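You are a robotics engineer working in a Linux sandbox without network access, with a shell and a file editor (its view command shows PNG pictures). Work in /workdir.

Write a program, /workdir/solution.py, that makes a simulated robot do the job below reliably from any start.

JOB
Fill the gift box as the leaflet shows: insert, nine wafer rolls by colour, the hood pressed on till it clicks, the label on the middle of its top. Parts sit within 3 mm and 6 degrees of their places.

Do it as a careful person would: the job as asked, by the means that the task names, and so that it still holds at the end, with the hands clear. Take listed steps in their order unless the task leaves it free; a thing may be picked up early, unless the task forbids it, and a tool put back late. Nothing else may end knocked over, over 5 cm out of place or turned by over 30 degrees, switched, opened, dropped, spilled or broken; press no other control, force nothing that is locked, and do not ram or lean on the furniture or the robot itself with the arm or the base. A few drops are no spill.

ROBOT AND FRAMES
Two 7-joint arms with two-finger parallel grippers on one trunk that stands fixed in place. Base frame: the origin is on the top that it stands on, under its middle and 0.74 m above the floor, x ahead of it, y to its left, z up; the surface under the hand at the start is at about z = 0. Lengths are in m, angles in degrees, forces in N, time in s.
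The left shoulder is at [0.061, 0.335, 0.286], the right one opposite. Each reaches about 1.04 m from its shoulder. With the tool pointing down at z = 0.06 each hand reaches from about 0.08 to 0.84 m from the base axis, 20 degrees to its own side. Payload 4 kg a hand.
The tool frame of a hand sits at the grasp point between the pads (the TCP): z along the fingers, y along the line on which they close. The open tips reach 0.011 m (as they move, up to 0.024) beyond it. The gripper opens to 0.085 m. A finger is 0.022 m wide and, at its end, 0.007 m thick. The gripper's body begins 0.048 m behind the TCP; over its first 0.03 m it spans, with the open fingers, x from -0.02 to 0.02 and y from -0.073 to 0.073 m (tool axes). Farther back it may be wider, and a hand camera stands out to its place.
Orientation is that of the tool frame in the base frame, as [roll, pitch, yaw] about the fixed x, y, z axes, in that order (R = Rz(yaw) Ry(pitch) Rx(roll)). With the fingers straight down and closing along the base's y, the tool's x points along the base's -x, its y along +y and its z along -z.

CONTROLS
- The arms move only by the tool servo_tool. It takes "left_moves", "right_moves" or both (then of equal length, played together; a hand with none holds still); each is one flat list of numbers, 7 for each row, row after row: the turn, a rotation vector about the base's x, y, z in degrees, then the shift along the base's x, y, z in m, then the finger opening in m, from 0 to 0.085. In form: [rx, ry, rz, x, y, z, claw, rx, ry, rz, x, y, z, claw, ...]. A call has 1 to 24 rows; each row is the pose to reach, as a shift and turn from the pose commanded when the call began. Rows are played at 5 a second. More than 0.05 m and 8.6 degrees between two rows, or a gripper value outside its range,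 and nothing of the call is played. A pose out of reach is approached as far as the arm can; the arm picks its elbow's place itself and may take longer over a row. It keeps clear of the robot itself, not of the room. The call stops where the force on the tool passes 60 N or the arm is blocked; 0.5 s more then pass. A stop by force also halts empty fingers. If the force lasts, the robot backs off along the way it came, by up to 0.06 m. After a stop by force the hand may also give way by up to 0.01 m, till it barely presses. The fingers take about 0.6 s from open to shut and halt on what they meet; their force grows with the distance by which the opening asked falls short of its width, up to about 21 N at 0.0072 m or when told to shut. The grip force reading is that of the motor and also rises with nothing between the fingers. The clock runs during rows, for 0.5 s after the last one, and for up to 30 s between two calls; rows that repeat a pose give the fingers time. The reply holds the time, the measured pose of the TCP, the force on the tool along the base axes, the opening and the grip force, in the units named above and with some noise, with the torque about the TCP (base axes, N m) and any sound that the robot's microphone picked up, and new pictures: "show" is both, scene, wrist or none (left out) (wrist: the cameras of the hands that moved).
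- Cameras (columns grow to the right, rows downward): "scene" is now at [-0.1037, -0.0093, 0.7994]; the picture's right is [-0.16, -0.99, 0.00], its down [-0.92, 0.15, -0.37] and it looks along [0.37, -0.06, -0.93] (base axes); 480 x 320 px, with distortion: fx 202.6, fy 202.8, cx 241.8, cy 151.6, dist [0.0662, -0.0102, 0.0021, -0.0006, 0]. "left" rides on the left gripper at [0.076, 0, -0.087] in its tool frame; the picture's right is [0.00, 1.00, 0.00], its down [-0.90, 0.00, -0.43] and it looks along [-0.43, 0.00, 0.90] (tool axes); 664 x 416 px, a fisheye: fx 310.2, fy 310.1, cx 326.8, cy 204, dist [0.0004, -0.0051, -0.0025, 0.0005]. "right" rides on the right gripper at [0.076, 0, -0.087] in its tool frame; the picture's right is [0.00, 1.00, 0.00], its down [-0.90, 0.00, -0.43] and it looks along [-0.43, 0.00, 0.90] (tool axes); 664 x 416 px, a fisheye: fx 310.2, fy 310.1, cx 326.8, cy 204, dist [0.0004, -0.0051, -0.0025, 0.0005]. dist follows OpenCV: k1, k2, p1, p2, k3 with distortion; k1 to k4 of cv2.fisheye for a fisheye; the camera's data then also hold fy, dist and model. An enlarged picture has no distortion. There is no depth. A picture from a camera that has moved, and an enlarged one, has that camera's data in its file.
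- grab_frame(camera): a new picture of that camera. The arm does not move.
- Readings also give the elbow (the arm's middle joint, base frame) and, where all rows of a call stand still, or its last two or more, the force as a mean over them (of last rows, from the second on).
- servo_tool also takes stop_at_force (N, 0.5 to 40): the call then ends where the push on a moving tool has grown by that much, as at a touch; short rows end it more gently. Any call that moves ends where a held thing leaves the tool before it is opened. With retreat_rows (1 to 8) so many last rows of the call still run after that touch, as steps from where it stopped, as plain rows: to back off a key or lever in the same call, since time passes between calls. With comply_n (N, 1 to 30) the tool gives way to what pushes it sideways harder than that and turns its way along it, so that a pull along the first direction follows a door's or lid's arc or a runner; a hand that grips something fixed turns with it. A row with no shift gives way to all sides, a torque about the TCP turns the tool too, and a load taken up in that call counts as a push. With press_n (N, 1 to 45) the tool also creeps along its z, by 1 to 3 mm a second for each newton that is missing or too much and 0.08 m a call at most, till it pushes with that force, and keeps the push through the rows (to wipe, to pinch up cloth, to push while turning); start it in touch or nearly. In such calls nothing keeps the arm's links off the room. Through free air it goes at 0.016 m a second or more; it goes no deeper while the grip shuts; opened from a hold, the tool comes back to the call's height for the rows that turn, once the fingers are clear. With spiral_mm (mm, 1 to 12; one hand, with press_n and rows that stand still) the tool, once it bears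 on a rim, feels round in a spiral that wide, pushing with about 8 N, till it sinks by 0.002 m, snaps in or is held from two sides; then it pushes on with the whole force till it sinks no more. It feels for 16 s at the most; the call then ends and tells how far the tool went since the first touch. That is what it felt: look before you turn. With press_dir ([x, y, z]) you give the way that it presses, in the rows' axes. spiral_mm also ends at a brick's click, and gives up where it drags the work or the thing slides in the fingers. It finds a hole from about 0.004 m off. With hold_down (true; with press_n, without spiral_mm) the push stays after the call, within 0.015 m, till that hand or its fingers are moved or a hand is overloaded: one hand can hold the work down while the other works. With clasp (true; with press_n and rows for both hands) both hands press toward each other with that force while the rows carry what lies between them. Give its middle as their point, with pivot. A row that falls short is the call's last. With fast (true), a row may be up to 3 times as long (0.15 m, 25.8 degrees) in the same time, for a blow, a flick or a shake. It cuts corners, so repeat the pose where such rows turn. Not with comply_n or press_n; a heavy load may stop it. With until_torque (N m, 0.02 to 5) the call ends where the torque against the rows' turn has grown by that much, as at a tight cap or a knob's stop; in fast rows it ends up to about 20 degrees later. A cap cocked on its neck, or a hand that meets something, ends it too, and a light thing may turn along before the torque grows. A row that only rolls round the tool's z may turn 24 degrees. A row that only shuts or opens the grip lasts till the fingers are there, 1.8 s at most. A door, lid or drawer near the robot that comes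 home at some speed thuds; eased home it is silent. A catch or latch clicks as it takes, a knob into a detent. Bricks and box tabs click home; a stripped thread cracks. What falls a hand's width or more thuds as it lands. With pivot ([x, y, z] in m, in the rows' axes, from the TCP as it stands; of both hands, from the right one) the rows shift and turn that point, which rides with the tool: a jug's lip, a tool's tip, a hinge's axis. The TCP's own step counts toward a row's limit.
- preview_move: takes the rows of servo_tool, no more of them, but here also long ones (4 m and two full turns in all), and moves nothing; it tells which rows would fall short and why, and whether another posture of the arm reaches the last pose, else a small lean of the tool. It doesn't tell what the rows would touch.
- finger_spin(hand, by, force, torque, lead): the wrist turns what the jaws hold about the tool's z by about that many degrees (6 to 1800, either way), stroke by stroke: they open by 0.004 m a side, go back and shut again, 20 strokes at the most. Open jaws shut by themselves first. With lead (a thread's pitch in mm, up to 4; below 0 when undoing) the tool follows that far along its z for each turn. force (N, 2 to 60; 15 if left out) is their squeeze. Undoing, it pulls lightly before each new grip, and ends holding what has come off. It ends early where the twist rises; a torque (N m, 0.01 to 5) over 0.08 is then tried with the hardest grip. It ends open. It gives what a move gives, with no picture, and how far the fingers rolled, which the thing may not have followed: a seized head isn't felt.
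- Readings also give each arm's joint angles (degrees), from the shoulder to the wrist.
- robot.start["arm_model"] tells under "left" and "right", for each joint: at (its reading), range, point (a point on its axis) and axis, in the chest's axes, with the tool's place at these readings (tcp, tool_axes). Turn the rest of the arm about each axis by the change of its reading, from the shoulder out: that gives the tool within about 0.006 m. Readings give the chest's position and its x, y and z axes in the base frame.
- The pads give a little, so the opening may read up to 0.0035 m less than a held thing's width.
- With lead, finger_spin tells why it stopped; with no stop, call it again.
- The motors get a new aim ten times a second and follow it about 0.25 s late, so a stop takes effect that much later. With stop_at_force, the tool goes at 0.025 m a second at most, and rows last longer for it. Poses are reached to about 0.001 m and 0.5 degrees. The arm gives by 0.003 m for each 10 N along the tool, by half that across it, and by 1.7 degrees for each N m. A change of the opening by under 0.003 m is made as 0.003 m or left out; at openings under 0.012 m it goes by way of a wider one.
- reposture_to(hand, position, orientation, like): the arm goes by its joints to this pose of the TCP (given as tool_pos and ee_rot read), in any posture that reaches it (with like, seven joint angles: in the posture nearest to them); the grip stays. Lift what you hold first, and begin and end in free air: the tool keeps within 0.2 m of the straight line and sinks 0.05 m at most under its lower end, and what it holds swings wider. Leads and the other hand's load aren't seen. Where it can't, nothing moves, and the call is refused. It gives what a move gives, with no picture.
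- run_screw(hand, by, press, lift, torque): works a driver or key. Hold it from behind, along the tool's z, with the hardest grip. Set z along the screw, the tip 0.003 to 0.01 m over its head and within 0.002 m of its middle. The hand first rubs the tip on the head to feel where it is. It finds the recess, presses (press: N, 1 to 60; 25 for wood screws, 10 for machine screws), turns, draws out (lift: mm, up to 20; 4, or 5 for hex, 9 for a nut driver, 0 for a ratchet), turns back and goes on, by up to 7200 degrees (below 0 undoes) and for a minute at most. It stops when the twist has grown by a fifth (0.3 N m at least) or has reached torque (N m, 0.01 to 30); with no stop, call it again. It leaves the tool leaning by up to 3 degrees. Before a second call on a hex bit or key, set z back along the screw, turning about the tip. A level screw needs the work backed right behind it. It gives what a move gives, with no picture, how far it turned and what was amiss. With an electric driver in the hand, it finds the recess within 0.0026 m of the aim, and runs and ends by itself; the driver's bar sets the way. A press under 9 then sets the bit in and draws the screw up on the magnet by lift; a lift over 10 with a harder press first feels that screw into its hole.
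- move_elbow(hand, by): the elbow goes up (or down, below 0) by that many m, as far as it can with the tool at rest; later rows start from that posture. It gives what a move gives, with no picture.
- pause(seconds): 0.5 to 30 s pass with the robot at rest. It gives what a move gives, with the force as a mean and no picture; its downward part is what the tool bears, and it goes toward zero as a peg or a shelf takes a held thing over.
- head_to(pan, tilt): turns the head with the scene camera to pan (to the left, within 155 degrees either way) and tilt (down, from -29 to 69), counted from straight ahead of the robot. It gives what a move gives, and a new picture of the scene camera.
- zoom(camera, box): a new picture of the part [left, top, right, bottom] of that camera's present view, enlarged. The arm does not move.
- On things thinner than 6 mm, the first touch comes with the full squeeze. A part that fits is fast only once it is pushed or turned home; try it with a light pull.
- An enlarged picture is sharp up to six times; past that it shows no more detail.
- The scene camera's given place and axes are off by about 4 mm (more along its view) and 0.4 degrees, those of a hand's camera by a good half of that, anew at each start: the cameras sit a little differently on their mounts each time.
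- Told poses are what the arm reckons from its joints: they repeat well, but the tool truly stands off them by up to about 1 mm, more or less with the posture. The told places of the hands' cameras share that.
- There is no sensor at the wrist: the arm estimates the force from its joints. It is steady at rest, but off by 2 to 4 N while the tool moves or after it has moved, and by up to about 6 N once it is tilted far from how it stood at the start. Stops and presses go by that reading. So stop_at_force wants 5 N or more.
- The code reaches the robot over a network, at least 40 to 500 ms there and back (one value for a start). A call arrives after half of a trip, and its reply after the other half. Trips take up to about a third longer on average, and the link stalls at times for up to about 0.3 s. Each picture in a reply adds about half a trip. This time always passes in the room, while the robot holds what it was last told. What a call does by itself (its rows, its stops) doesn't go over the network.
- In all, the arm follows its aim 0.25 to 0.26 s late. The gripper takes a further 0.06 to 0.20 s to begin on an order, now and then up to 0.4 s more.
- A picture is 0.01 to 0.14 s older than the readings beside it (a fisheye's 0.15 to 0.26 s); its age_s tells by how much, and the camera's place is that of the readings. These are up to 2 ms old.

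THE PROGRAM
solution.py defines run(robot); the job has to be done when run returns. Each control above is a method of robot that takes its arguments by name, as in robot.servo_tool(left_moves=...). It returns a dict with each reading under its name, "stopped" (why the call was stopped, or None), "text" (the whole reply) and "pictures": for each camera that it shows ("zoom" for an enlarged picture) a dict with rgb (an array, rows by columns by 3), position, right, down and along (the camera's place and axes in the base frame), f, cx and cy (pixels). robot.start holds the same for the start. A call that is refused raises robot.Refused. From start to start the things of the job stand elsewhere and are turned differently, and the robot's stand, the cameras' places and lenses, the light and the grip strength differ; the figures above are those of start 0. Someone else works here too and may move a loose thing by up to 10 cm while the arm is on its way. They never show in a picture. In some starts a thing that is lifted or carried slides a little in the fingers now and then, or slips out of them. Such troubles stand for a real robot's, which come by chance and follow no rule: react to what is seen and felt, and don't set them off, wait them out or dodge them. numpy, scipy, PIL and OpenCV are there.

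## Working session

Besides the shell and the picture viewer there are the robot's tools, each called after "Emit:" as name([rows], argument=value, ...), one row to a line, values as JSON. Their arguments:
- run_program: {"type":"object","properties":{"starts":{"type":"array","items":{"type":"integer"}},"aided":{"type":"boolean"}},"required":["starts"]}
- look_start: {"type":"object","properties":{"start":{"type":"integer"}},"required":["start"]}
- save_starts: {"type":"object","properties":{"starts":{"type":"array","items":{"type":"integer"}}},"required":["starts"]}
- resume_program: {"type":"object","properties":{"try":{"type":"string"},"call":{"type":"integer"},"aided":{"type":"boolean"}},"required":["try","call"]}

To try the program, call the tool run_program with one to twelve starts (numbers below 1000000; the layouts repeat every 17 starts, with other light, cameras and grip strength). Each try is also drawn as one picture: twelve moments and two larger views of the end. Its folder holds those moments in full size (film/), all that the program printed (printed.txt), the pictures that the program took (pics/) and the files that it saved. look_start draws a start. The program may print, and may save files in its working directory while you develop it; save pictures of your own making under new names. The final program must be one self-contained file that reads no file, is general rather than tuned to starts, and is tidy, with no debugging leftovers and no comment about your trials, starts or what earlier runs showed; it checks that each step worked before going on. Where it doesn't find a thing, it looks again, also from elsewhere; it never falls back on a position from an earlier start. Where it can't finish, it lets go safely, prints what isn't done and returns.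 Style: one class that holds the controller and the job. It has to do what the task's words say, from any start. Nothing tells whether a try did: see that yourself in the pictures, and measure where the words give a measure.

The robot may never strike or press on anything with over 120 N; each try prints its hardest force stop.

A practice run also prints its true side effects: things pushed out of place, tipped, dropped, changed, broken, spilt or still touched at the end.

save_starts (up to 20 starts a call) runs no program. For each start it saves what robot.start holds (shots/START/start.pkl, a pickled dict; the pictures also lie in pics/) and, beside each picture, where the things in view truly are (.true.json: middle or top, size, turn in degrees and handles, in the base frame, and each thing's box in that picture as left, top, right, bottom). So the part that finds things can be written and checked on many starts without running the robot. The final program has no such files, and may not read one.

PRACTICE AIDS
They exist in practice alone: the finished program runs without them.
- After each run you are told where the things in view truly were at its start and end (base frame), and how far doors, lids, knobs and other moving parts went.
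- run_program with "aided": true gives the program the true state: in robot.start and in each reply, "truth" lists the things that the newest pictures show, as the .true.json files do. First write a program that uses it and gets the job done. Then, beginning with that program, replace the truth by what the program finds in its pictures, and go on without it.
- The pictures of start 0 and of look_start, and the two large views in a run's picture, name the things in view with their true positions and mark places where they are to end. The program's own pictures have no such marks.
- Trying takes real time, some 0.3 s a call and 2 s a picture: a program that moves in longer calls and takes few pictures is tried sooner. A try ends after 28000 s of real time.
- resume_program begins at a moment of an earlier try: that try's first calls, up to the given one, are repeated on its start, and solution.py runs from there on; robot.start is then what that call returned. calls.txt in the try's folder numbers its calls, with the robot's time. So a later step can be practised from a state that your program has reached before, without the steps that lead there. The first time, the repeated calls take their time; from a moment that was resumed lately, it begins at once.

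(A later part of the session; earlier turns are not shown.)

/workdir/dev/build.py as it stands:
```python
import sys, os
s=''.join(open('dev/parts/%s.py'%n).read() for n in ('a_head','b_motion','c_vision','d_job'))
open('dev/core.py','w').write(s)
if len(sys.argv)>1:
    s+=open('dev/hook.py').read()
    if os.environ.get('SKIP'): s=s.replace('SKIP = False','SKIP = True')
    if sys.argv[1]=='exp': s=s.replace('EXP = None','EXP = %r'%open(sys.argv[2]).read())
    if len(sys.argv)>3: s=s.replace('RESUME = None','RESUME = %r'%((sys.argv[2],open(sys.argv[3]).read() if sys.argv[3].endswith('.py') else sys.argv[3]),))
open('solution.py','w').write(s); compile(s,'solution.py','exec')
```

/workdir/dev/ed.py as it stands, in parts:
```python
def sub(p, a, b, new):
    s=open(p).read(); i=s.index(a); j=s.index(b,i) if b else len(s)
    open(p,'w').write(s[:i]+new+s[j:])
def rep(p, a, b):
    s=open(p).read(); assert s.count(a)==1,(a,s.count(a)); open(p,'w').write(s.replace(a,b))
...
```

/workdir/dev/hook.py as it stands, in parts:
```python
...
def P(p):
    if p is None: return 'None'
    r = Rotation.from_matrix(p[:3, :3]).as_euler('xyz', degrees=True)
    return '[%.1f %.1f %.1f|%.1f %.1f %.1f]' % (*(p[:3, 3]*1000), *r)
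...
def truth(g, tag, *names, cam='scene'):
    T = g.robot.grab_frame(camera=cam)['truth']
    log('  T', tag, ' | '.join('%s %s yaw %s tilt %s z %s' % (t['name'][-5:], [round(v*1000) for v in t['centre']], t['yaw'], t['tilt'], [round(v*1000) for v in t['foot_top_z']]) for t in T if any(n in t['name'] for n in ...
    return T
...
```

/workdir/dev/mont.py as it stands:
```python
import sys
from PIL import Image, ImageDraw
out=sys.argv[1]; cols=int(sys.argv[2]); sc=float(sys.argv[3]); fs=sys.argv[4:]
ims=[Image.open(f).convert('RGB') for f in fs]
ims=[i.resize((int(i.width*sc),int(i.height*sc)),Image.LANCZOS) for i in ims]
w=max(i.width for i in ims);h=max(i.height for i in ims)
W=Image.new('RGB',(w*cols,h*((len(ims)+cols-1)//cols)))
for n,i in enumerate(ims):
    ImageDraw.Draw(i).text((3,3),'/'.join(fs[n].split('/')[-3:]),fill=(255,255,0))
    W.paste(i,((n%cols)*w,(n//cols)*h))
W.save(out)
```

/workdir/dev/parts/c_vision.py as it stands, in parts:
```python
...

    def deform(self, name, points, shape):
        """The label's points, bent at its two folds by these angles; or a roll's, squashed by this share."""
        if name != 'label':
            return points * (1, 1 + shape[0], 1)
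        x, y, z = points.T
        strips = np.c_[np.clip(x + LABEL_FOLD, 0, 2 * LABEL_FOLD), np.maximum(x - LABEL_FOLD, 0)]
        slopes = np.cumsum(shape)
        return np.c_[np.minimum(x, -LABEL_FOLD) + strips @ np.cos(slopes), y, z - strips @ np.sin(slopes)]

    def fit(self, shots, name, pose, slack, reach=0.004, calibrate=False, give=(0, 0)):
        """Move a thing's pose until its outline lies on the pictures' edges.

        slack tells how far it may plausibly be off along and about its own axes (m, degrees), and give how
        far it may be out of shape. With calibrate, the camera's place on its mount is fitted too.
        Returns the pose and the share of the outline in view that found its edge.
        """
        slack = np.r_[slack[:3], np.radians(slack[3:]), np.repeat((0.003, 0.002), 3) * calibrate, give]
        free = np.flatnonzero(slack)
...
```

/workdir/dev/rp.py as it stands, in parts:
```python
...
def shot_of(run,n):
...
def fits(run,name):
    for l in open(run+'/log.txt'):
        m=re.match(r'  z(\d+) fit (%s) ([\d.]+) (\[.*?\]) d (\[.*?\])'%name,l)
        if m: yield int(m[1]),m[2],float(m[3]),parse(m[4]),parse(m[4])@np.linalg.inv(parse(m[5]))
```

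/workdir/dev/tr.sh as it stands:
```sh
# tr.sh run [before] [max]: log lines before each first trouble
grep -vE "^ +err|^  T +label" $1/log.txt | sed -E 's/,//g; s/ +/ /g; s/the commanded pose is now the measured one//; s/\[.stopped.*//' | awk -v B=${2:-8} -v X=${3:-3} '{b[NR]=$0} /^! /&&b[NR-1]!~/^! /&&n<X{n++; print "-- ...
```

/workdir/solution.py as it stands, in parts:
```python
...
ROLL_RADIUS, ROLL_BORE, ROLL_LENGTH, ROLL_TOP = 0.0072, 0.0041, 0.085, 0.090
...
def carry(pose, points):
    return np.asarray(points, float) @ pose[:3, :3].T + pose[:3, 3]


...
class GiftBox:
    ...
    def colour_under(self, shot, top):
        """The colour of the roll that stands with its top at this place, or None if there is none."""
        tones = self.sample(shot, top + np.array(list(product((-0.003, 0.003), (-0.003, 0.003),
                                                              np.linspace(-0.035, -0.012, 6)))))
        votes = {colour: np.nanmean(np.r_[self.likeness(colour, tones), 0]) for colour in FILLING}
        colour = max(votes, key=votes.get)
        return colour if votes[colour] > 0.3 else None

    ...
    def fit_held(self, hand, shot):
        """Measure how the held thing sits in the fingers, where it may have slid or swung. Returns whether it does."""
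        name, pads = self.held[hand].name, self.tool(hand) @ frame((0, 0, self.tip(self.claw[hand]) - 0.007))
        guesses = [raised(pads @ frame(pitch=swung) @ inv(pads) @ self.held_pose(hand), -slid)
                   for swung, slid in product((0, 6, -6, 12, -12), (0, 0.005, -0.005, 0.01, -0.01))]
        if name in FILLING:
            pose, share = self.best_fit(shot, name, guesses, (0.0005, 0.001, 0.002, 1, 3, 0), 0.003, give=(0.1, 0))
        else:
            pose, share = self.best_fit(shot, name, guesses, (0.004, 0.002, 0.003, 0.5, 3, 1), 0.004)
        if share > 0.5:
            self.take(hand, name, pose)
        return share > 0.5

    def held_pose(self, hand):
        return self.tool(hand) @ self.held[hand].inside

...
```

View /tmp/m.png

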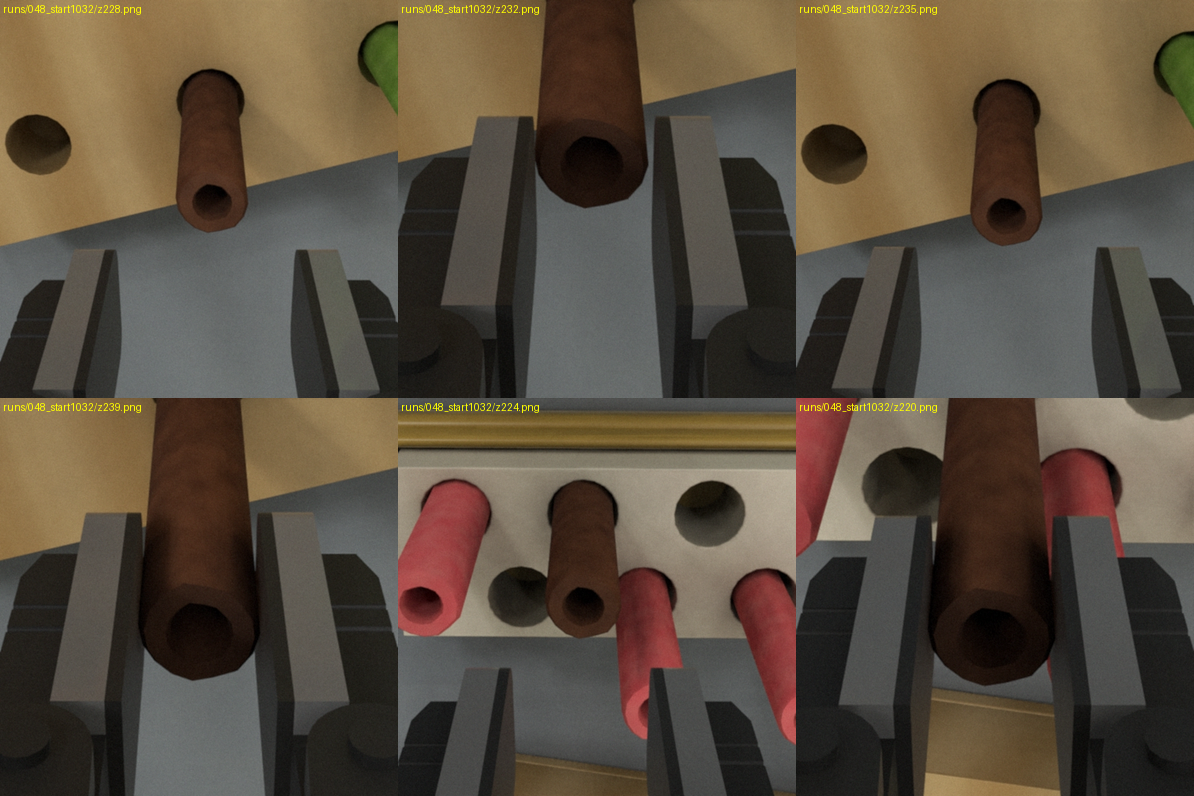

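```bash
cd /workdir; grep -vE "^ +err|^  T +label" runs/048_start1032/log.txt | sed -E 's/,//g; s/ +/ /g; s/the commanded pose is now the measured one//' > /tmp/l.txt; grep -n "^! " /tmp/l.txt | cut -c1-140 | head -20; n=$(grep -n "^! .*green roll does not stand" /tmp/l.txt | head -1 | cut -d: -f1); sed -n $((n-36)),$((n+3))p /tmp/l.txt | cut -c1-170
```

```text
68:! aim_part: the right arm was stopped: stopped (right hand): the held thing left the tool; 
69:! place_insert: the right arm was stopped: stopped (right hand): the held thing left the tool; 
101:! fetch_part: the insert is not where it was
102:! place_insert: the insert is not where it was
446:! place_roll: the green roll does not stand where it should
448:! place_rolls: the green roll does not stand where it should
596:! place_hood: the left hand did not get through: out of reach
601:! put_down: the left hand did not get through: out of reach
602:! let_go: the left hand did not get through: out of reach
797:! press_label: the insert is not where it was
817:! press_label: the insert is not where it was
837:! press_label: the insert is not where it was
856:! press_label: the insert is not where it was
875:! press_label: the insert is not where it was
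 z261 fit roll top 0.71 [313.9 -68.0 90.0|0.0 0.0 0.0] d [-0.4 0.8 0.0|0.0 0.0 0.0] 
 z261 fit roll top 0.66 [314.0 -68.0 90.0|0.0 0.0 0.0] d [-0.8 -1.1 0.0|0.0 0.0 0.0] 
 z261 fit roll top 0.32 [314.3 -70.1 90.0|0.0 0.0 0.0] d [0.6 0.6 0.0|0.0 0.0 0.0] 
 z261 fit roll top 0.39 [316.3 -66.6 90.0|0.0 0.0 0.0] d [1.1 -1.1 0.0|0.0 0.0 0.0] 
 #262 478s ser r [313.8 -67.9 100.0] [179.8 0.3 -105.4] F [-0.7 1.7 0.9] g 30.4 0.0 
 #263 480s ser r [313.8 -67.9 99.9] [179.8 0.3 -105.4] F [-0.7 1.7 1.0] g 14.8 0.6 
 #264 482s ser r [314.4 -68.1 115.8] [-179.8 -0.2 -105.0] F [-1.2 1.2 -1.4] g 14.8 0.7 
 z265 fit roll top 0.62 [314.1 -67.6 105.6|0.0 0.0 0.0] d [-0.4 0.7 -0.3|0.0 0.0 0.0] 
 z265 fit roll top 0.39 [314.7 -67.9 91.4|0.0 0.0 0.0] d [0.1 0.4 1.5|0.0 0.0 0.0] 
 z265 stays True
 #266 484s ser r [313.6 -68.1 134.9] [-179.8 -0.2 -105.1] F [-2.3 1.4 -1.2] g 14.8 0.7 
> sink_roll #266 ['right' 7 -90]
 #267 485s ser r [313.1 -68.7 221.6] [-179.9 0.3 -104.6] F [-0.7 0.8 0.5] g 14.8 0.8 
 #268 487s rep r [192.8 34.7 220.8] [179.9 0.3 -80.7] F [-0.5 1.5 -0.5] g 14.8 1.0 [69 16 0 104 0 59 -150] 
 #269 489s ser r [193.2 34.1 220.8] [179.9 0.4 -80.8] F [-0.5 1.3 -0.6] g 14.8 1.1 
 z270 fit green 0.90 [192.6 34.0 210.7|-1.1 -1.0 99.6] d [0.1 0.8 -0.2|-1.0 -0.9 0.0] 
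 z270 fit insert 0.99 [238.7 53.5 4.3|0.0 0.0 -170.2] d [0.4 -0.0 0.3|0.0 0.0 0.1] 
 #271 491s ser r [194.3 33.7 144.5] [178.6 -0.8 -80.7] F [-2.3 1.1 1.5] g 14.8 0.4 
 z272 fit green 0.79 [194.0 33.4 134.6|0.4 0.5 99.7] d [-0.0 -0.5 0.3|0.1 0.3 0.0] 
 z272 fit green 0.79 [194.0 33.5 130.5|0.5 -0.4 99.7] d [0.0 -0.5 1.1|0.2 -0.6 -0.0] 
 z272 fit green 0.78 [194.0 33.1 135.3|0.4 0.4 99.7] d [-0.4 -0.5 -4.1|0.2 0.2 0.0] 
 z272 fit green 0.90 [193.9 33.5 125.9|0.5 -1.5 99.7] d [0.1 -0.4 1.5|0.3 -1.7 -0.0] 
 z272 fit insert 1.00 [238.8 53.9 4.3|0.0 0.0 -170.2] d [-0.2 -0.4 0.3|0.0 0.0 0.0] 
 #273 493s ser r [194.2 33.2 143.4] [179.0 -2.1 -80.7] F [-3.0 0.5 1.0] g 14.8 0.2 
 #274 496s ser r [193.7 34.6 129.9] [178.9 -2.1 -80.7] F [-1.6 1.6 0.0] g 14.8 0.4 {'stop_at_force': 6} 
 z275 fit roll top 0.51 [194.2 34.4 112.0|0.0 0.0 0.0] d [0.8 0.4 0.7|0.0 0.0 0.0] 
 z275 fit roll top 0.65 [193.0 34.6 119.3|0.0 0.0 0.0] d [-0.4 0.5 -0.0|0.0 0.0 0.0] 
 z275 stays True
 #276 499s ser r [193.7 34.4 114.8] [179.4 -2.7 -80.8] F [0.3 2.0 0.9] g 14.8 0.8 {'stop_at_force': 6} STOP stopped in row 7 (right hand): the force on the tool changed b
 #277 501s ser r [193.7 34.6 114.9] [179.4 -2.7 -80.8] F [0.3 2.0 0.9] g 20.9 0.2 
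 #278 503s ser r [193.7 34.7 160.5] [179.4 -2.7 -80.8] F [-1.1 0.3 0.5] g 20.9 0.1 
 z279 search green 0.18 [192.0 39.1 89.8|0.0 0.0 0.0]
 z279 fit roll top 0.45 [192.6 38.9 89.8|0.0 0.0 0.0] d [0.6 -0.2 0.0|0.0 0.0 0.0] 
 z279 fit roll top 0.55 [190.9 40.5 89.8|0.0 0.0 0.0] d [-0.8 -0.6 0.0|0.0 0.0 0.0] 
 z279 fit roll top 0.39 [191.6 36.4 89.8|0.0 0.0 0.0] d [-0.7 -0.8 0.0|0.0 0.0 0.0] 
 z279 fit roll top 0.34 [191.5 42.5 89.8|0.0 0.0 0.0] d [0.1 -0.0 0.0|0.0 0.0 0.0] 
! place_roll: the green roll does not stand where it should
 T trouble base [239 54 10] yaw 10.0 tilt 0 z [0 20] | nsert [240 53 19] yaw -170.0 tilt 0 z [4 34] | roll [225 40 47] yaw -80.0 tilt 0 z [4 89] | roll [300 76 47] yaw -8
! place_rolls: the green roll does not stand where it should
> let_go #280 []
```

```bash
cd /workdir; python dev/mont.py /tmp/m.png 3 0.6 runs/048_start1032/z265.png runs/048_start1032/z270.png runs/048_start1032/z272.png runs/048_start1032/z275.png runs/048_start1032/z279.png runs/048_start1032/z261.png; grep "T *trouble" /tmp/l.txt | sed -n 3p | tr '|' '\n' | cut -c1-80
```

```text
 T trouble base [239 54 10] yaw 10.0 tilt 0 z [0 20] 
 nsert [240 53 19] yaw -170.0 tilt 0 z [4 34] 
 roll [225 40 47] yaw -80.0 tilt 0 z [4 89] 
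 roll [300 76 47] yaw -80.0 tilt 0 z [4 89] 
 roll [175 56 47] yaw -36.0 tilt 0 z [4 89] 
 roll [257 44 47] yaw -80.0 tilt 0 z [4 89] 
 roll [206 61 47] yaw -65.0 tilt 0 z [4 89] 
 roll [269 71 47] yaw -65.0 tilt 0 z [4 89] 
 roll [183 98 26] yaw 70.0 tilt 119 z [-2 55] 
 roll [315 -120 48] yaw -90.0 tilt 0 z [5 90] 
 roll [315 -172 48] yaw -90.0 tilt 0 z [5 90] 
 label [387 156 46] yaw -103.0 tilt 0 z [46 47] 
 hood [334 293 43] yaw -36.0 tilt 0 z [0 86] 
 rack [265 -120 15] yaw -90.0 tilt 0 z [0 30] 
 block [412 151 23] yaw -103.0 tilt 0 z [0 46]
```

View /tmp/m.png

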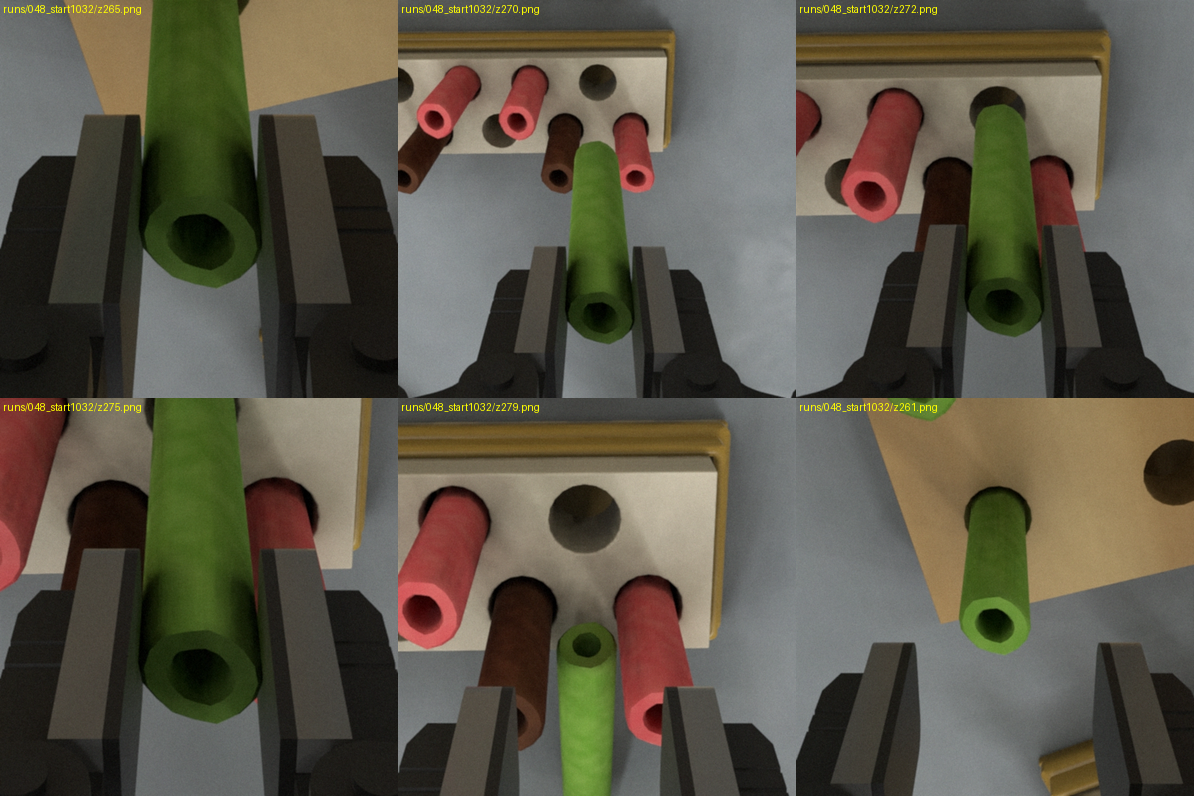

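```bash
cd /workdir; sed -E 's/,//g; s/ +/ /g; s/the commanded pose is now the measured one//' runs/048_start1032/log.txt | awk '/z265/,/#278/' | grep -E "err|fit green|fit roll" | cut -c1-170; cat dev/rp.py; sed -n 1,200p dev/hook.py | grep -n "def " 
```

```text
 z265 fit roll top 0.62 [314.1 -67.6 105.6|0.0 0.0 0.0] d [-0.4 0.7 -0.3|0.0 0.0 0.0] 
 z265 fit roll top 0.39 [314.7 -67.9 91.4|0.0 0.0 0.0] d [0.1 0.4 1.5|0.0 0.0 0.0] 
 err [-0.3 -0.1 -0.1|-0.2 -0.1 -0.1]
 err [-0.5 -0.6 0.9|0.5 -0.0 0.5]
 err [-0.4 0.2 0.1|0.1 -0.1 -0.0]
 z270 fit green 0.90 [192.6 34.0 210.7|-1.1 -1.0 99.6] d [0.1 0.8 -0.2|-1.0 -0.9 0.0] 
 err [0.2 -0.3 0.1|-0.2 0.2 -0.1]
 z272 fit green 0.79 [194.0 33.4 134.6|0.4 0.5 99.7] d [-0.0 -0.5 0.3|0.1 0.3 0.0] 
 z272 fit green 0.79 [194.0 33.5 130.5|0.5 -0.4 99.7] d [0.0 -0.5 1.1|0.2 -0.6 -0.0] 
 z272 fit green 0.78 [194.0 33.1 135.3|0.4 0.4 99.7] d [-0.4 -0.5 -4.1|0.2 0.2 0.0] 
 z272 fit green 0.90 [193.9 33.5 125.9|0.5 -1.5 99.7] d [0.1 -0.4 1.5|0.3 -1.7 -0.0] 
 err [0.2 0.3 0.5|0.2 0.1 -0.1]
 err [0.0 -0.1 -0.0|0.2 0.2 -0.1]
 z275 fit roll top 0.51 [194.2 34.4 112.0|0.0 0.0 0.0] d [0.8 0.4 0.7|0.0 0.0 0.0] 
 z275 fit roll top 0.65 [193.0 34.6 119.3|0.0 0.0 0.0] d [-0.4 0.5 -0.0|0.0 0.0 0.0] 
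 err [0.0 -0.3 2.4|-0.3 -0.4 -0.2]
"""replay harness: rebuild a shot + controller state from a run's zNNN.pkl"""
import pickle, sys, time, re, glob
exec(open('dev/core.py').read())
_h=open('dev/hook.py').read(); exec(_h[_h.index('def P(p)'):_h.index('class Spy')]); exec(_h[_h.index('def overlay'):_h.index('def state')])
np.set_printoptions(precision=3, suppress=True, linewidth=190)
class R:
    class Refused(Exception): pass
def shot_of(run,n):
    d=pickle.load(open('%s/z%03d.pkl'%(run,n),'rb')); r=R(); r.start=pickle.load(open('shots/0/start.pkl','rb')); g=GiftBox(r)
    g.reading.update(d['reading']); g.trim=d['trim']; g.table_tone=d['tone']; g.at=d['at']; g.filled=d['filled']; g.mount=d['mount']; g.truth=d['truth']
    for k in ('done','stock','claw','load'):
        if k in d: setattr(g,k,d[k])
    pic=dict(d['pic'],rgb=cv2.imread('%s/z%03d.png'%(run,n))[...,::-1].copy()); c=d['camera']
    s=g.develop(c,pic,None); s.rgb=pic['rgb']
    if c!='scene': g.hide(s,moved(g.tool(c),g.hand_balls(g.reading[c+'_finger_gap'])[:FINGERS]))
    return g,s
def parse(t):
    v=[float(x) for x in re.findall(r'-?\d+\.?\d*',t)]; return frame(np.array(v[:3])/1000,v[5],v[4],v[3])
def fits(run,name):
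    for l in open(run+'/log.txt'):
        m=re.match(r'  z(\d+) fit (%s) ([\d.]+) (\[.*?\]) d (\[.*?\])'%name,l)
        if m: yield int(m[1]),m[2],float(m[3]),parse(m[4]),parse(m[4])@np.linalg.inv(parse(m[5]))
6:def log(*a):
8:def P(p):
13:    def __init__(s, r, n=0): s.__dict__.update(r=r, n=n, pic=0, truth=None)
14:    def __getattr__(s, k):
17:        def f(**kw):
32:def overlay(g, shot, name, pose, path):
41:def state(g): return {k: v for k, v in g.__dict__.items() if k not in ('robot', 'reading')}
43:    def develop(s, camera, picture, points):
49:    def search(s, shots, name, *a, **k):
51:    def fit(s, shots, name, pose, *a, **k):
55:    def move(s, hand, *poses, **k):
59:def _stays(s, hand, rise):
62:def traced(name):
63:    def f(s, *a, **k):
77:def _rolls(s, colour, f=Dev.place_rolls):
80:def _mv(g, hand, *a, _m=Dev.move, **k):
88:def from_truth(g, T):
91:def truth(g, tag, *names, cam='scene'):
95:def verdict(g):
103:def run(robot):
```

```bash
cd /workdir; cat > /tmp/a.py <<'E'
exec(open('dev/rp.py').read())
run='runs/048_start1032'
for n in (265,270,272,275,279):
    g,s=shot_of(run,n)
    T=g.truth
    for t in T:
        if 'roll' in t['name'] and 'green' in t['name'] or t['name'].endswith('roll'):
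            pass
    tool=g.tool('right')
    rolls=[t for t in T if 'roll' in t['name']]
    t=min(rolls,key=lambda t: norm(np.array(t.get('middle',t.get('top')))[:2]-tool[:2,3])+ abs(np.array(t.get('middle',t.get('top')))[2]-tool[2,3]+0.05))
    print(n, P(tool), {k:v for k,v in t.items() if k not in ('box',)})
E
python /tmp/a.py 2>&1 | cut -c1-420; python dev/mont.py /tmp/m.png 2 0.9 runs/048_start1032/f272_green.jpg runs/048_start1032/f270_green.jpg
```

```text
Traceback (most recent call last):
  File "/tmp/a.py", line 11, in <module>
    t=min(rolls,key=lambda t: norm(np.array(t.get('middle',t.get('top')))[:2]-tool[:2,3])+ abs(np.array(t.get('middle',t.get('top')))[2]-tool[2,3]+0.05))
  File "/tmp/a.py", line 11, in <lambda>
    t=min(rolls,key=lambda t: norm(np.array(t.get('middle',t.get('top')))[:2]-tool[:2,3])+ abs(np.array(t.get('middle',t.get('top')))[2]-tool[2,3]+0.05))
                                   ~~~~~~~~~~~~~~~~~~~~~~~~~~~~~~~~~~~~~~^^^^
IndexError: too many indices for array: array is 0-dimensional, but 1 were indexed
```

View /tmp/m.png

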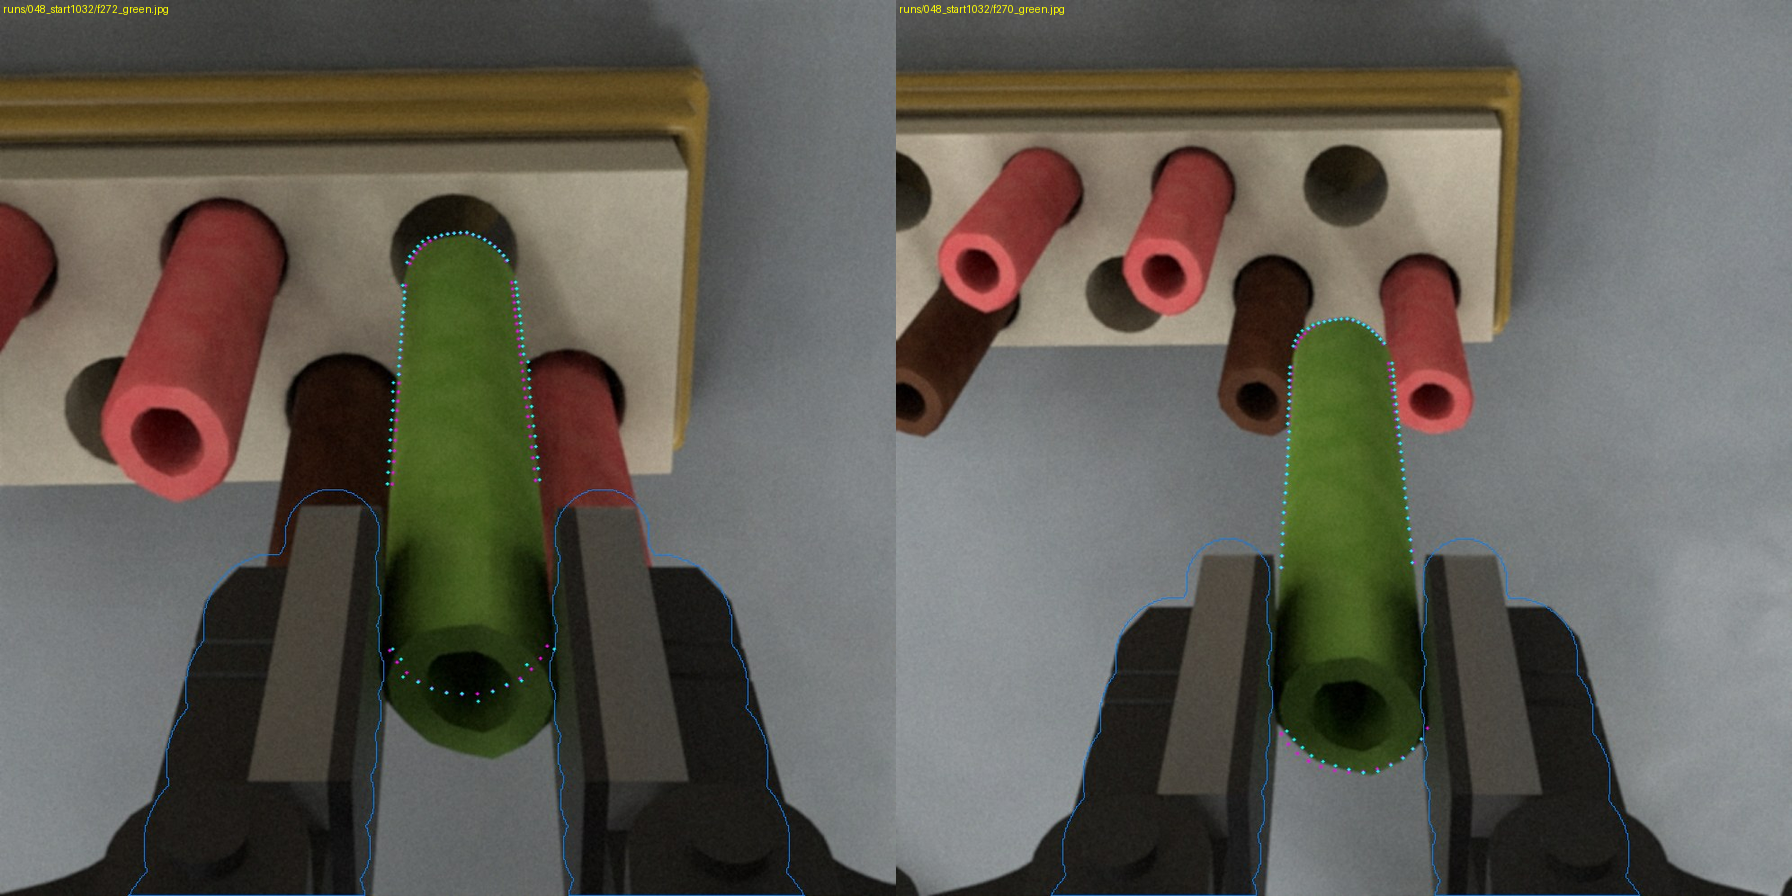

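```bash
cd /workdir; sed -n 32,102p dev/hook.py | cut -c1-260; cat > /tmp/a.py <<'E'
exec(open('dev/rp.py').read())
g,s=shot_of('runs/048_start1032',272)
print(type(g.truth), len(g.truth))
for t in g.truth[:12]:
    if 'roll' in str(t)[:60]: print(str(t)[:330])
E
python /tmp/a.py | head -4
```

```text
def overlay(g, shot, name, pose, path):
    sc = 1.5; im = cv2.resize(shot.rgb[..., ::-1], None, fx=sc, fy=sc, interpolation=cv2.INTER_CUBIC); eye = g.eye(shot)
    cs, _ = cv2.findContours(cv2.resize(shot.hidden, None, fx=sc, fy=sc).astype(np.uint8), cv2.RETR_LIST, cv2.CHAIN_APPROX_NONE); cv2.drawContours(im, cs, -1, (255, 128, 0), 1)
    for pts, tan, look in g.outline(name, carry(np.linalg.inv(pose), eye[:3, 3])):
        f, n, s, seen, clear = g.edge_points(shot, eye, carry(pose, pts), tan@pose[:3, :3].T, look, .0007)
        for uv, col in ((g.project(shot, carry(pose, pts)), (255, 0, 255)), (f[clear], (255, 255, 0))):
            for u, v in uv:
                if abs(u)+abs(v) < 5000: cv2.circle(im, (int((u+.5)*sc*16-8), int((v+.5)*sc*16-8)), 20, col, -1, cv2.LINE_AA, 4)
    cv2.imwrite(path, im, [cv2.IMWRITE_JPEG_QUALITY, 88])
def state(g): return {k: v for k, v in g.__dict__.items() if k not in ('robot', 'reading')}
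class Dev(GiftBox):
    def develop(s, camera, picture, points):
        shot = super().develop(camera, picture, points); shot.rgb = picture['rgb']; shot.n = s.robot.pic
        cv2.imwrite('z%03d.png' % shot.n, picture['rgb'][..., ::-1])
        pickle.dump(dict(camera=camera, pic={k: v for k, v in picture.items() if k != 'rgb'}, trim=s.trim, tone=s.table_tone, at=s.at, filled=s.filled, mount=s.mount, done=s.done, stock=s.stock, claw=s.claw, load=s.load, held=s.held,
                         reading={k: v for k, v in s.reading.items() if k not in ('pictures', 'text', 'truth', 'arm_model')}, truth=s.robot.truth), open('z%03d.pkl' % shot.n, 'wb'))
        return shot
    def search(s, shots, name, *a, **k):
        p, sc = super().search(shots, name, *a, **k); log('  z%d search %s %.2f' % (shots[0].n, name, sc), P(p)); return p, sc
    def fit(s, shots, name, pose, *a, **k):
        p, sh = super().fit(shots, name, pose, *a, **k); d = np.linalg.inv(pose)@p
        log('  z%d fit %s %.2f' % (shots[0].n, name, sh), P(p), 'd', P(d), ('trim '+P(s.trim[shots[0].camera])) if len(shots) > 1 else '')
        overlay(s, shots[0], name, p, 'f%03d_%s.jpg' % (shots[0].n, name.replace(' ', ''))); return p, sh
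    def move(s, hand, *poses, **k):
        r = super().move(hand, *poses, **k)
        if poses: log('       err', P(np.linalg.inv(frame(poses[-1][:3, 3]))@s.tool(hand)@np.linalg.inv(poses[-1])@frame(poses[-1][:3, 3])))
        return r
def _stays(s, hand, rise):
    r = GiftBox.roll_follows(s, hand, rise); log('  z%d stays' % s.robot.pic, r); return r
Dev.roll_follows = _stays
def traced(name):
    def f(s, *a, **k):
        log('> %s #%d' % (name, s.robot.n), [x for x in a if isinstance(x, (str, int, float))])
        if name.startswith(('place_', 'press_')) or name in ('survey',): pickle.dump(state(s), open('s%03d_%s.pkl' % (s.robot.n, name), 'wb'))
        try: r = getattr(GiftBox, name)(s, *a, **k)
        except RuntimeError as e:
            log('! %s: %s' % (name, str(e)[:200]))
            if name.startswith(('place_', 'press_')) and name != 'place_rolls' and 'truth' in s.robot.start: truth(s, 'trouble', 'box', 'insert', 'hood', 'label', 'rack', 'wafer')
            raise
        if name.startswith('plan_'): log('<', name, [P(x) if getattr(x, 'shape', 0) == (4, 4) else x for x in r or ()])
        return r
    return f
for _n in dir(GiftBox):
    if _n.startswith(('place_', 'plan_', 'fetch_', 'aim_', 'press_', 'sink_', 'recover', 'put_')) and _n != 'plan_laying' or _n in ('survey', 'calibrate', 'let_go'): setattr(Dev, _n, traced(_n))
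SKIP = False
def _rolls(s, colour, f=Dev.place_rolls):
    if not SKIP: f(s, colour)
Dev.place_rolls = _rolls
def _mv(g, hand, *a, _m=Dev.move, **k):
    r = _m(g, hand, *a, **k)
    if 'truth' in g.robot.start and 'pressing the hood' in g.done and 'label' not in g.done and g.peeled and (g.claw[hand] < .008) and k.get('step', 1) < .011: truth(g, '', 'gift label', 'hood')
    return r
Dev.move = _mv
RESUME = None
EXP = None
NAMES={'gift box base':'base','holed insert':'insert','clear hood':'hood','roll rack':'rack','label block':'block','leaflet':'leaflet'}
def from_truth(g, T):
    for t in T:
        if t['name'] in NAMES: g.at[NAMES[t['name']]] = frame([*t['centre'][:2], 0], t['yaw'])
def truth(g, tag, *names, cam='scene'):
    T = g.robot.grab_frame(camera=cam)['truth']
    log('  T', tag, ' | '.join('%s %s yaw %s tilt %s z %s' % (t['name'][-5:], [round(v*1000) for v in t['centre']], t['yaw'], t['tilt'], [round(v*1000) for v in t['foot_top_z']]) for t in T if any(n in t['name'] for n in names)))
    return T
def verdict(g):
    T = g.robot.grab_frame(camera='scene')['truth']; pickle.dump(T, open('end.pkl', 'wb')); d = {t['name']: t for t in T}
    if 'gift box base' not in d: return log('V no base')
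    b = d['gift box base']; B = frame([*b['centre'][:2], 0], b['yaw']); out = []
    for n in ('holed insert', 'clear hood', 'gift label'):
        if n in d: out.append('%s %s y%d t%d' % (n[-5:], np.round(carry(inv(B), d[n]['centre'])*1000, 1), (d[n]['yaw']-b['yaw']+90) % 180-90, d[n]['tilt']))
    out.append('rolls ' + ' '.join('%s%d/%d/%d/t%d' % (t['name'][0], *np.round(carry(inv(B), t['centre'])*1000), t['tilt']) for t in sorted(T, key=lambda t: carry(inv(B), t['centre'])[0]) if 'wafer' in t['name']))
    log('V', ' | '.join(out), 'time', g.reading['time'])
<class 'list'> 16
{'name': 'pink wafer roll', 'centre': [0.225, 0.04, 0.047], 'size': [0.016, 0.016, 0.085], 'yaw': -80.0, 'tilt': 0, 'foot_top_z': [0.004, 0.089]}
{'name': 'pink wafer roll', 'centre': [0.3, 0.076, 0.047], 'size': [0.016, 0.016, 0.085], 'yaw': -80.0, 'tilt': 0, 'foot_top_z': [0.004, 0.089]}
{'name': 'pink wafer roll', 'centre': [0.175, 0.056, 0.047], 'size': [0.016, 0.016, 0.085], 'yaw': -35.0, 'tilt': 0, 'foot_top_z': [0.004, 0.089]}
```

```bash
cd /workdir; sed -n 1,147p dev/parts/a_head.py | grep -vE "^\s*$" | head -64; grep -n "def " dev/parts/a_head.py dev/parts/b_motion.py | cut -d: -f3- | tr -s ' ' | tr '\n' ';'
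```

```text
"""Fill the wafer gift box: insert, nine rolls, hood, label.
The head camera finds the things, and each hand's own camera measures them again from close by.
Poses are 4 x 4 matrices in the base frame; a thing's origin is the middle of its underside.
"""
from contextlib import suppress
from itertools import product
from types import SimpleNamespace
import cv2
import numpy as np
from numpy.linalg import inv, norm
from scipy.ndimage import gaussian_filter1d
from scipy.optimize import least_squares
from scipy.spatial.distance import cdist
from scipy.spatial.transform import Rotation
HANDS = ('left', 'right')
OTHER = {'left': 'right', 'right': 'left'}
# The parts: length, width and height.
SIZE = {'base': (0.173, 0.060, 0.020), 'insert': (0.160, 0.0472, 0.030), 'hood': (0.173, 0.060, 0.086),
        'rack': (0.160, 0.150, 0.030), 'block': (0.070, 0.060, 0.046), 'leaflet': (0.420, 0.190, 0.265)}
SEAT = {'insert': 0.004, 'hood': 0.010}          # heights at which these rest on the base
ROLL_RADIUS, ROLL_BORE, ROLL_LENGTH, ROLL_TOP = 0.0072, 0.0041, 0.085, 0.090
HOLE_RADIUS, LABEL_RADIUS = 0.0088, 0.024
HOLES = np.array([(0.016 * (i - 4), 0.0118 if i % 2 else -0.0118) for i in range(9)])
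SLOTS = np.array(list(product((-0.052, 0, 0.052), (-0.05, 0, 0.05))))
LABEL_ON_BLOCK = (0, -0.025, 0.0463)
# The leaflet's steps 3 to 5: the holes, counted along the insert, that each colour goes into.
FILLING = {'pink': (0, 3, 5, 8), 'chocolate': (2, 6), 'green': (1, 4, 7)}
ROLL_SHOWS = 0.0555                              # a seated roll stands so high above the insert
ROLL_GRIPS = (0.0146, 0.0143)                    # openings to try on a roll, which a harder grip dents
SQUEEZE = 0.003                                  # the opening asked lies so far under a part's width
LABEL_TILT = 20                                  # the fingers hold the label at this angle to the level
LABEL_FOLD = 0.008                               # it bends so far from its middle
SURE = {'base': 0.55, 'insert': 0.5, 'hood': 0.35, 'rack': 0.6, 'block': 0.55}   # least scores of a find
OPEN = 0.085
DOWN = np.diag([-1.0, 1.0, -1.0, 1.0])           # fingers down, closing along y, the camera toward -x
FINGERS = 72                                     # so many of a hand's balls stand for its fingers
CEILING = 0.10                                   # nothing on the table but the leaflet is higher
PARK = {'left': ((0.27, 0.51, 0.35), 220), 'right': ((0.32, -0.34, 0.35), 180)}
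# Weights on a picture's three tones (red, yellow, light).
WARM, LIGHT, BLUE = np.array([1, 1, 0]), np.array([0, 0, 1]), np.array([-1 / 3, -2 / 3, 1])
HUE = {'pink': np.array([1, -0.3, 0]), 'chocolate': np.array([1.3, 0.3, 0]), 'green': np.array([-0.7, 0.7, 0])}
def frame(position=(0, 0, 0), yaw=0.0, pitch=0.0, roll=0.0):
    pose = np.eye(4)
    pose[:3, :3] = Rotation.from_euler('xyz', [roll, pitch, yaw], degrees=True).as_matrix()
    pose[:3, 3] = position
    return pose
def twist(six):
    """The pose with this shift and rotation vector (radians)."""
    pose = np.eye(4)
    pose[:3, :3] = cv2.Rodrigues(np.array(six[3:], float))[0]
    pose[:3, 3] = six[:3]
    return pose
def carry(pose, points):
    return np.asarray(points, float) @ pose[:3, :3].T + pose[:3, 3]
def shifted(pose, by):
    return twist([*by, 0, 0, 0]) @ pose
def raised(pose, by):
    return shifted(pose, (0, 0, by))
def yaw_of(pose):
    return np.degrees(np.arctan2(pose[1, 0], pose[0, 0]))
def apart(a, b):
    """Distance (m) and angle (degrees) between two poses."""
    cosine = (np.trace(a[:3, :3].T @ b[:3, :3]) - 1) / 2
    return norm(a[:3, 3] - b[:3, 3]), np.degrees(np.arccos(np.clip(cosine, -1, 1)))
def frame(position=(0, 0, 0), yaw=0.0, pitch=0.0, roll=0.0):;def twist(six):;def carry(pose, points):;def shifted(pose, by):;def raised(pose, by):;def yaw_of(pose):;def apart(a, b):;def blend(a, b, share):;def chain(start, end, radius, count):;def moved(pose, balls):;def clearance(balls, pose, half):;def between(balls, others):;def ramp(values, low, high):;def arc(centre, radius, start=0.0, end=345.0, count=24):;def line(start, end, count):;def sides(length, width, profile, eye, sense=1):; def __init__(self, robot):; def tool(self, hand):; def joints(self, hand):; def straighten(self, model):; def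 forward(self, hand, joints):; def inverse(self, hand, pose):; def tip(self, claw):; def pinch(self, place, yaw, lean, claw):; def hand_balls(self, claw):; def arm_balls(self, hand, joints, claw):; def obstacles(self):; def gaps(self, hand, joints, claw, touch=(), rival=None):; def posture(self, hand, pose, claw, touch=(), rival=None):; def aloft(self, hand, pose, claw):; def effort(self, hand, pose, claw, touch=(), rival=None, rise=0.12):; def call(self, control, **arguments):; def commanded(self, hand):; def move(self, hand, *poses, claw=None, step=0.035, rest=2, **options):; def glide(self, hand, *poses, **options):; def grip(self, hand, claw):; def rise(self, hand):; def swing(self, hand, pose, joints, splits=2):; def headroom(self, hand, route, least):; def routes(self, hand, pose, like):; def stop_at(place, near):; def travel(self, hand, pose, like):; def go(self, hand, pose, claw=None, touch=()):; def parked(self, hand):; def park(self, hand):;
```

```bash
cd /workdir; cat > /tmp/e.py <<'E'
exec(open('dev/ed.py').read())
# revert the hinge experiment
sub(V,"    def deform(self","    def fit(self","")
rep(V,"reach=0.004, calibrate=False, give=(0, 0)):","reach=0.004, calibrate=False, give=0):")
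E
diff <(sed -n '/    def fit(self/,/def colour_under/p' runs/048_start1032/solution.py | head -60) <(sed -n '/    def fit(self/,/def colour_under/p' dev/parts/c_vision.py) | cut -c1-150; cat dev/ed.py; grep -n "give\|squash" runs/048_start1032/solution.py | cut -c1-160
```

```text
1c1
<     def fit(self, shots, name, pose, slack, reach=0.004, calibrate=False):
---
>     def fit(self, shots, name, pose, slack, reach=0.004, calibrate=False, give=(0, 0)):
4,5c4,5
<         slack tells how far it may plausibly be off along and about its own axes (m, degrees). With
<         calibrate, the camera's place on its mount is fitted too; so is the width of a gripped roll.
---
>         slack tells how far it may plausibly be off along and about its own axes (m, degrees), and give how
>         far it may be out of shape. With calibrate, the camera's place on its mount is fitted too.
8c8
<         slack = np.r_[slack[:3], np.radians(slack[3:]), np.repeat((0.003, 0.002), 3) * calibrate, 0.1 * (name in HUE)]
---
>         slack = np.r_[slack[:3], np.radians(slack[3:]), np.repeat((0.003, 0.002), 3) * calibrate, give]
12c12
<             full = np.zeros(13)
---
>             full = np.zeros(len(slack))
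14,15c14
<             squashed = pose @ twist(full[:6]) * (1, 1 + full[12], 1, 1)
<             return squashed, [self.eye(shot) @ twist(full[6:12]) for shot in shots]
---
>             return pose @ twist(full[:6]), [self.eye(shot) @ twist(full[6:12]) for shot in shots], full[12:]
18c17
<             thing, eyes = unpack(values)
---
>             thing, eyes, shape = unpack(values)
20c19
<                 ((found - self.project(shot, carry(thing, points), eye)) * normal).sum(1) / scale
---
>                 ((found - self.project(shot, carry(thing, self.deform(name, points, shape)), eye)) * normal).sum(1) / scale
30c29
<             (thing, eyes), marks, in_view, tolerance = unpack(values), [], 0, span / 5
---
>             (thing, eyes, shape), marks, in_view, tolerance = unpack(values), [], 0, span / 5
35c34
<                         shot, eye, carry(thing, points), tangents @ thing[:3, :3].T, look, span)
---
>                         shot, eye, carry(thing, self.deform(name, points, shape)), tangents @ thing[:3, :3].T, look, span)
42,43c41
<         thing, eyes = unpack(values)
<         thing[:3, 1] /= norm(thing[:3, 1])
---
>         thing, eyes, self.shape = unpack(values)
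49c47
<     def best_fit(self, shot, name, guesses, slack, reach):
---
>     def best_fit(self, shot, name, guesses, slack, reach, give=(0, 0)):
55c53
<                 pose, share = self.fit([shot], name, guess, slack, reach)
---
>                 pose, share = self.fit([shot], name, guess, slack, reach, give=give)
def sub(p, a, b, new):
    s=open(p).read(); i=s.index(a); j=s.index(b,i) if b else len(s)
    open(p,'w').write(s[:i]+new+s[j:])
def rep(p, a, b):
    s=open(p).read(); assert s.count(a)==1,(a,s.count(a)); open(p,'w').write(s.replace(a,b))
V='dev/parts/c_vision.py'; J='dev/parts/d_job.py'; M='dev/parts/b_motion.py'; H='dev/parts/a_head.py'; K='dev/hook.py'
703:            squashed = pose @ twist(full[:6]) * (1, 1 + full[12], 1, 1)
704:            return squashed, [self.eye(shot) @ twist(full[6:12]) for shot in shots]
```

```bash
cd /workdir; cat > /tmp/e.py <<'E'
exec(open('dev/ed.py').read())
old=open('runs/048_start1032/solution.py').read()
i=old.index('    def fit(self, shots'); j=old.index('    def colour_under')
sub(V,"    def deform(self","    def colour_under",old[i:j])
rep(J,", 0.003, give=(0.1, 0))",", 0.003)")
E
python /tmp/e.py; python dev/build.py; cat > dev/r1.py <<'E'
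"""held roll dataset: build cache"""
exec(open('dev/rp.py').read())
def cases(pattern):
    for run in sorted(glob.glob(pattern)):
        seen=set()
        for n,name,share,pose,guess in fits(run,'pink|green|chocolate'):
            if n not in seen:
                seen.add(n); yield run,n,name
def load(run,n):
    g,s=shot_of(run,n); d=pickle.load(open('%s/z%03d.pkl'%(run,n),'rb')); g.held=d['held']; hand=s.camera
    mid=carry(g.held_pose(hand),(0,0,-ROLL_LENGTH/2))
    rolls=[t for t in g.truth if 'wafer' in t['name']]
    t=min(rolls,key=lambda t:norm(np.array(t['centre'])-mid)) if rolls else None
    return g,s,hand,t
if __name__=='__main__' and len(sys.argv)>1:
    out=[]
    for run,n,name in cases(sys.argv[1]):
        g,s,hand,t=load(run,n)
        before=g.held_pose(hand); ok=g.fit_held(hand,s); after=g.held_pose(hand)
        e=[(carry(p,(0,0,-ROLL_LENGTH/2))-t['centre'])*1000 if t else np.full(3,np.nan) for p in (before,after)]
        out.append((run,n,name,ok,*e[0],*e[1],t['tilt'] if t else -1))
    pickle.dump(out,open('/tmp/r1.pkl','wb'))
    a=np.array([o[4:] for o in out],float); print(len(out),np.nanmean(a,0),np.nanstd(a,0))
    for o in out:
        if not o[3] or abs(o[9]-np.nanmedian(a[:,5]))>2.5 or abs(o[6]-o[9])>2.5: print(o[0][5:],o[1:4],np.round(o[4:],1))
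E
time python dev/r1.py 'runs/04[28]_*' | cut -c1-150 | head -50
```

```text
418 [-0.297  0.008  0.758 -0.317  0.071  0.426  0.6  ] [ 4.047  1.141 11.864  4.048  1.147 11.902  0.558]
048_start1032 (272, 'green', np.True_) [-0.6  0.2 -0.1 -0.7  1.6 -8.6  1. ]
048_start1094 (258, 'green', np.True_) [-0.7 -0.9 -0.  -1.4 -0.8  7.2  0. ]
048_start1094 (260, 'green', np.True_) [-2.2 -0.4  6.7 -1.5  0.  -1.3  1. ]
048_start1097 (141, 'pink', False) [-51.8   3.3 121.5 -51.8   3.3 121.5   0. ]
048_start1097 (143, 'pink', False) [-51.8   3.3 121.5 -51.8   3.3 121.5   0. ]
048_start1097 (267, 'green', np.False_) [ 25.9  13.7 121.   25.9  13.7 121.    0. ]
048_start1097 (269, 'green', np.False_) [ 25.9  13.7 121.   25.9  13.7 121.    0. ]
048_start36 (216, 'chocolate', np.True_) [ 1.8  0.7 -1.3  1.1 -0.2  2.9  1. ]
real	0m32.389s
user	0m32.197s
sys	0m0.312s
```

```bash
cd /workdir; r=runs/048_start1097; sed -E 's/,//g; s/ +/ /g; s/the commanded pose is now the measured one//' $r/log.txt | grep -v "^ err" | awk '/#128 /,/#146 /' | grep -v "fit pink" | cut -c1-150 | head -40; ls $r | grep -E "^z1[34]" | tr '\n' ' '; python dev/mont.py /tmp/m.png 3 0.55 $r/z13[0-9].png $r/z141.png $r/z267.png $r/z262.png
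```

```text
> place_roll #128 ['pink']
> plan_roll #128 ['pink']
< plan_roll ['right' 6 165 '[-2.6 0.0 10.6|180.0 8.0 180.0]' 0 90]
> fetch_roll #128 ['right' 'pink' 6 165]
 #129 237s ser r [333.6 -79.7 149.9] [179.7 7.1 62.4] F [0.3 -2.2 -1.2] g 29.9 0.0 
 #130 241s rep r [265.9 -373.9 149.4] [-179.8 8.1 -15.1] F [1.1 -0.5 -1.2] g 29.9 0.1 [-12 8 0 133 0 46 -1] 
 #131 242s ser r [265.0 -373.7 140.9] [179.7 8.0 -15.1] F [0.4 -1.4 -0.8] g 29.9 0.0 
 z132 search pink 0.59 [266.5 -372.0 90.0|0.0 0.0 0.0]
 z132 fit roll top 0.89 [265.5 -371.8 90.0|0.0 0.0 0.0] d [-1.0 0.2 0.0|0.0 0.0 0.0] 
 #133 244s ser r [268.1 -372.7 100.6] [-179.8 8.1 -14.6] F [0.8 0.2 -0.5] g 29.9 0.1 
 #134 246s ser r [268.1 -372.8 100.6] [-179.8 8.1 -14.6] F [0.8 0.2 -0.6] g 15.2 0.4 
 #135 247s ser r [267.9 -372.6 117.0] [179.9 7.7 -15.2] F [0.4 -0.9 -1.1] g 15.2 0.0 
 z136 fit roll top 0.95 [265.3 -371.8 105.8|0.0 0.0 0.0] d [-0.1 -0.1 -0.5|0.0 0.0 0.0] 
 z136 fit roll top 0.00 [265.4 -371.7 90.4|0.0 0.0 0.0] d [0.0 0.0 0.0|0.0 0.0 0.0] 
 z136 stays True
 #137 248s ser r [267.6 -372.9 135.6] [179.9 7.7 -15.2] F [-0.4 0.1 -1.8] g 15.2 0.2 
> sink_roll #137 ['right' 0 90]
 #138 250s ser r [266.7 -373.2 221.6] [179.9 7.6 -15.2] F [0.3 -0.9 -2.0] g 15.2 0.1 
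 #139 259s rep r [249.7 -67.1 221.5] [-179.8 7.9 -117.4] F [-0.6 0.1 -0.6] g 15.2 0.1 [42 3 -11 121 0 47 -170] 
 #140 260s ser r [249.7 -67.3 221.6] [-180.0 8.4 -117.4] F [-0.9 0.6 -0.7] g 15.2 0.0 
! sink_roll: the roll is not in the hand as it should be
! place_roll: the roll is not in the hand as it should be
 T trouble base [312 -85 10] yaw -28.0 tilt 0 z [0 20] | nsert [313 -85 19] yaw -28.0 tilt 0 z [4 34] | roll [303 -68 47] yaw -58.0 tilt 0 z [4 89] | 
! place_rolls: the roll is not in the hand as it should be
> let_go #142 []
 #144 263s ser r [249.7 -67.3 221.4] [-180.0 8.4 -117.4] F [-1.0 0.8 -0.5] g 27.3 0.1 
> survey #144 []
 #145 272s rep r [320.4 -339.5 349.8] [-179.9 -0.2 -0.2] F [-1.2 -0.7 -2.0] g 27.3 0.1 [-1 -7 0 105 0 81 2] 
 #146 274s ser r [320.5 -340.0 350.0] [-179.9 0.3 0.3] F [-1.4 -0.7 -1.6] g 27.3 0.0 
z132.pkl z132.png z136.pkl z136.png z141.pkl z141.png z143.pkl z143.png z148.pkl z148.png z149.pkl z149.png 
```

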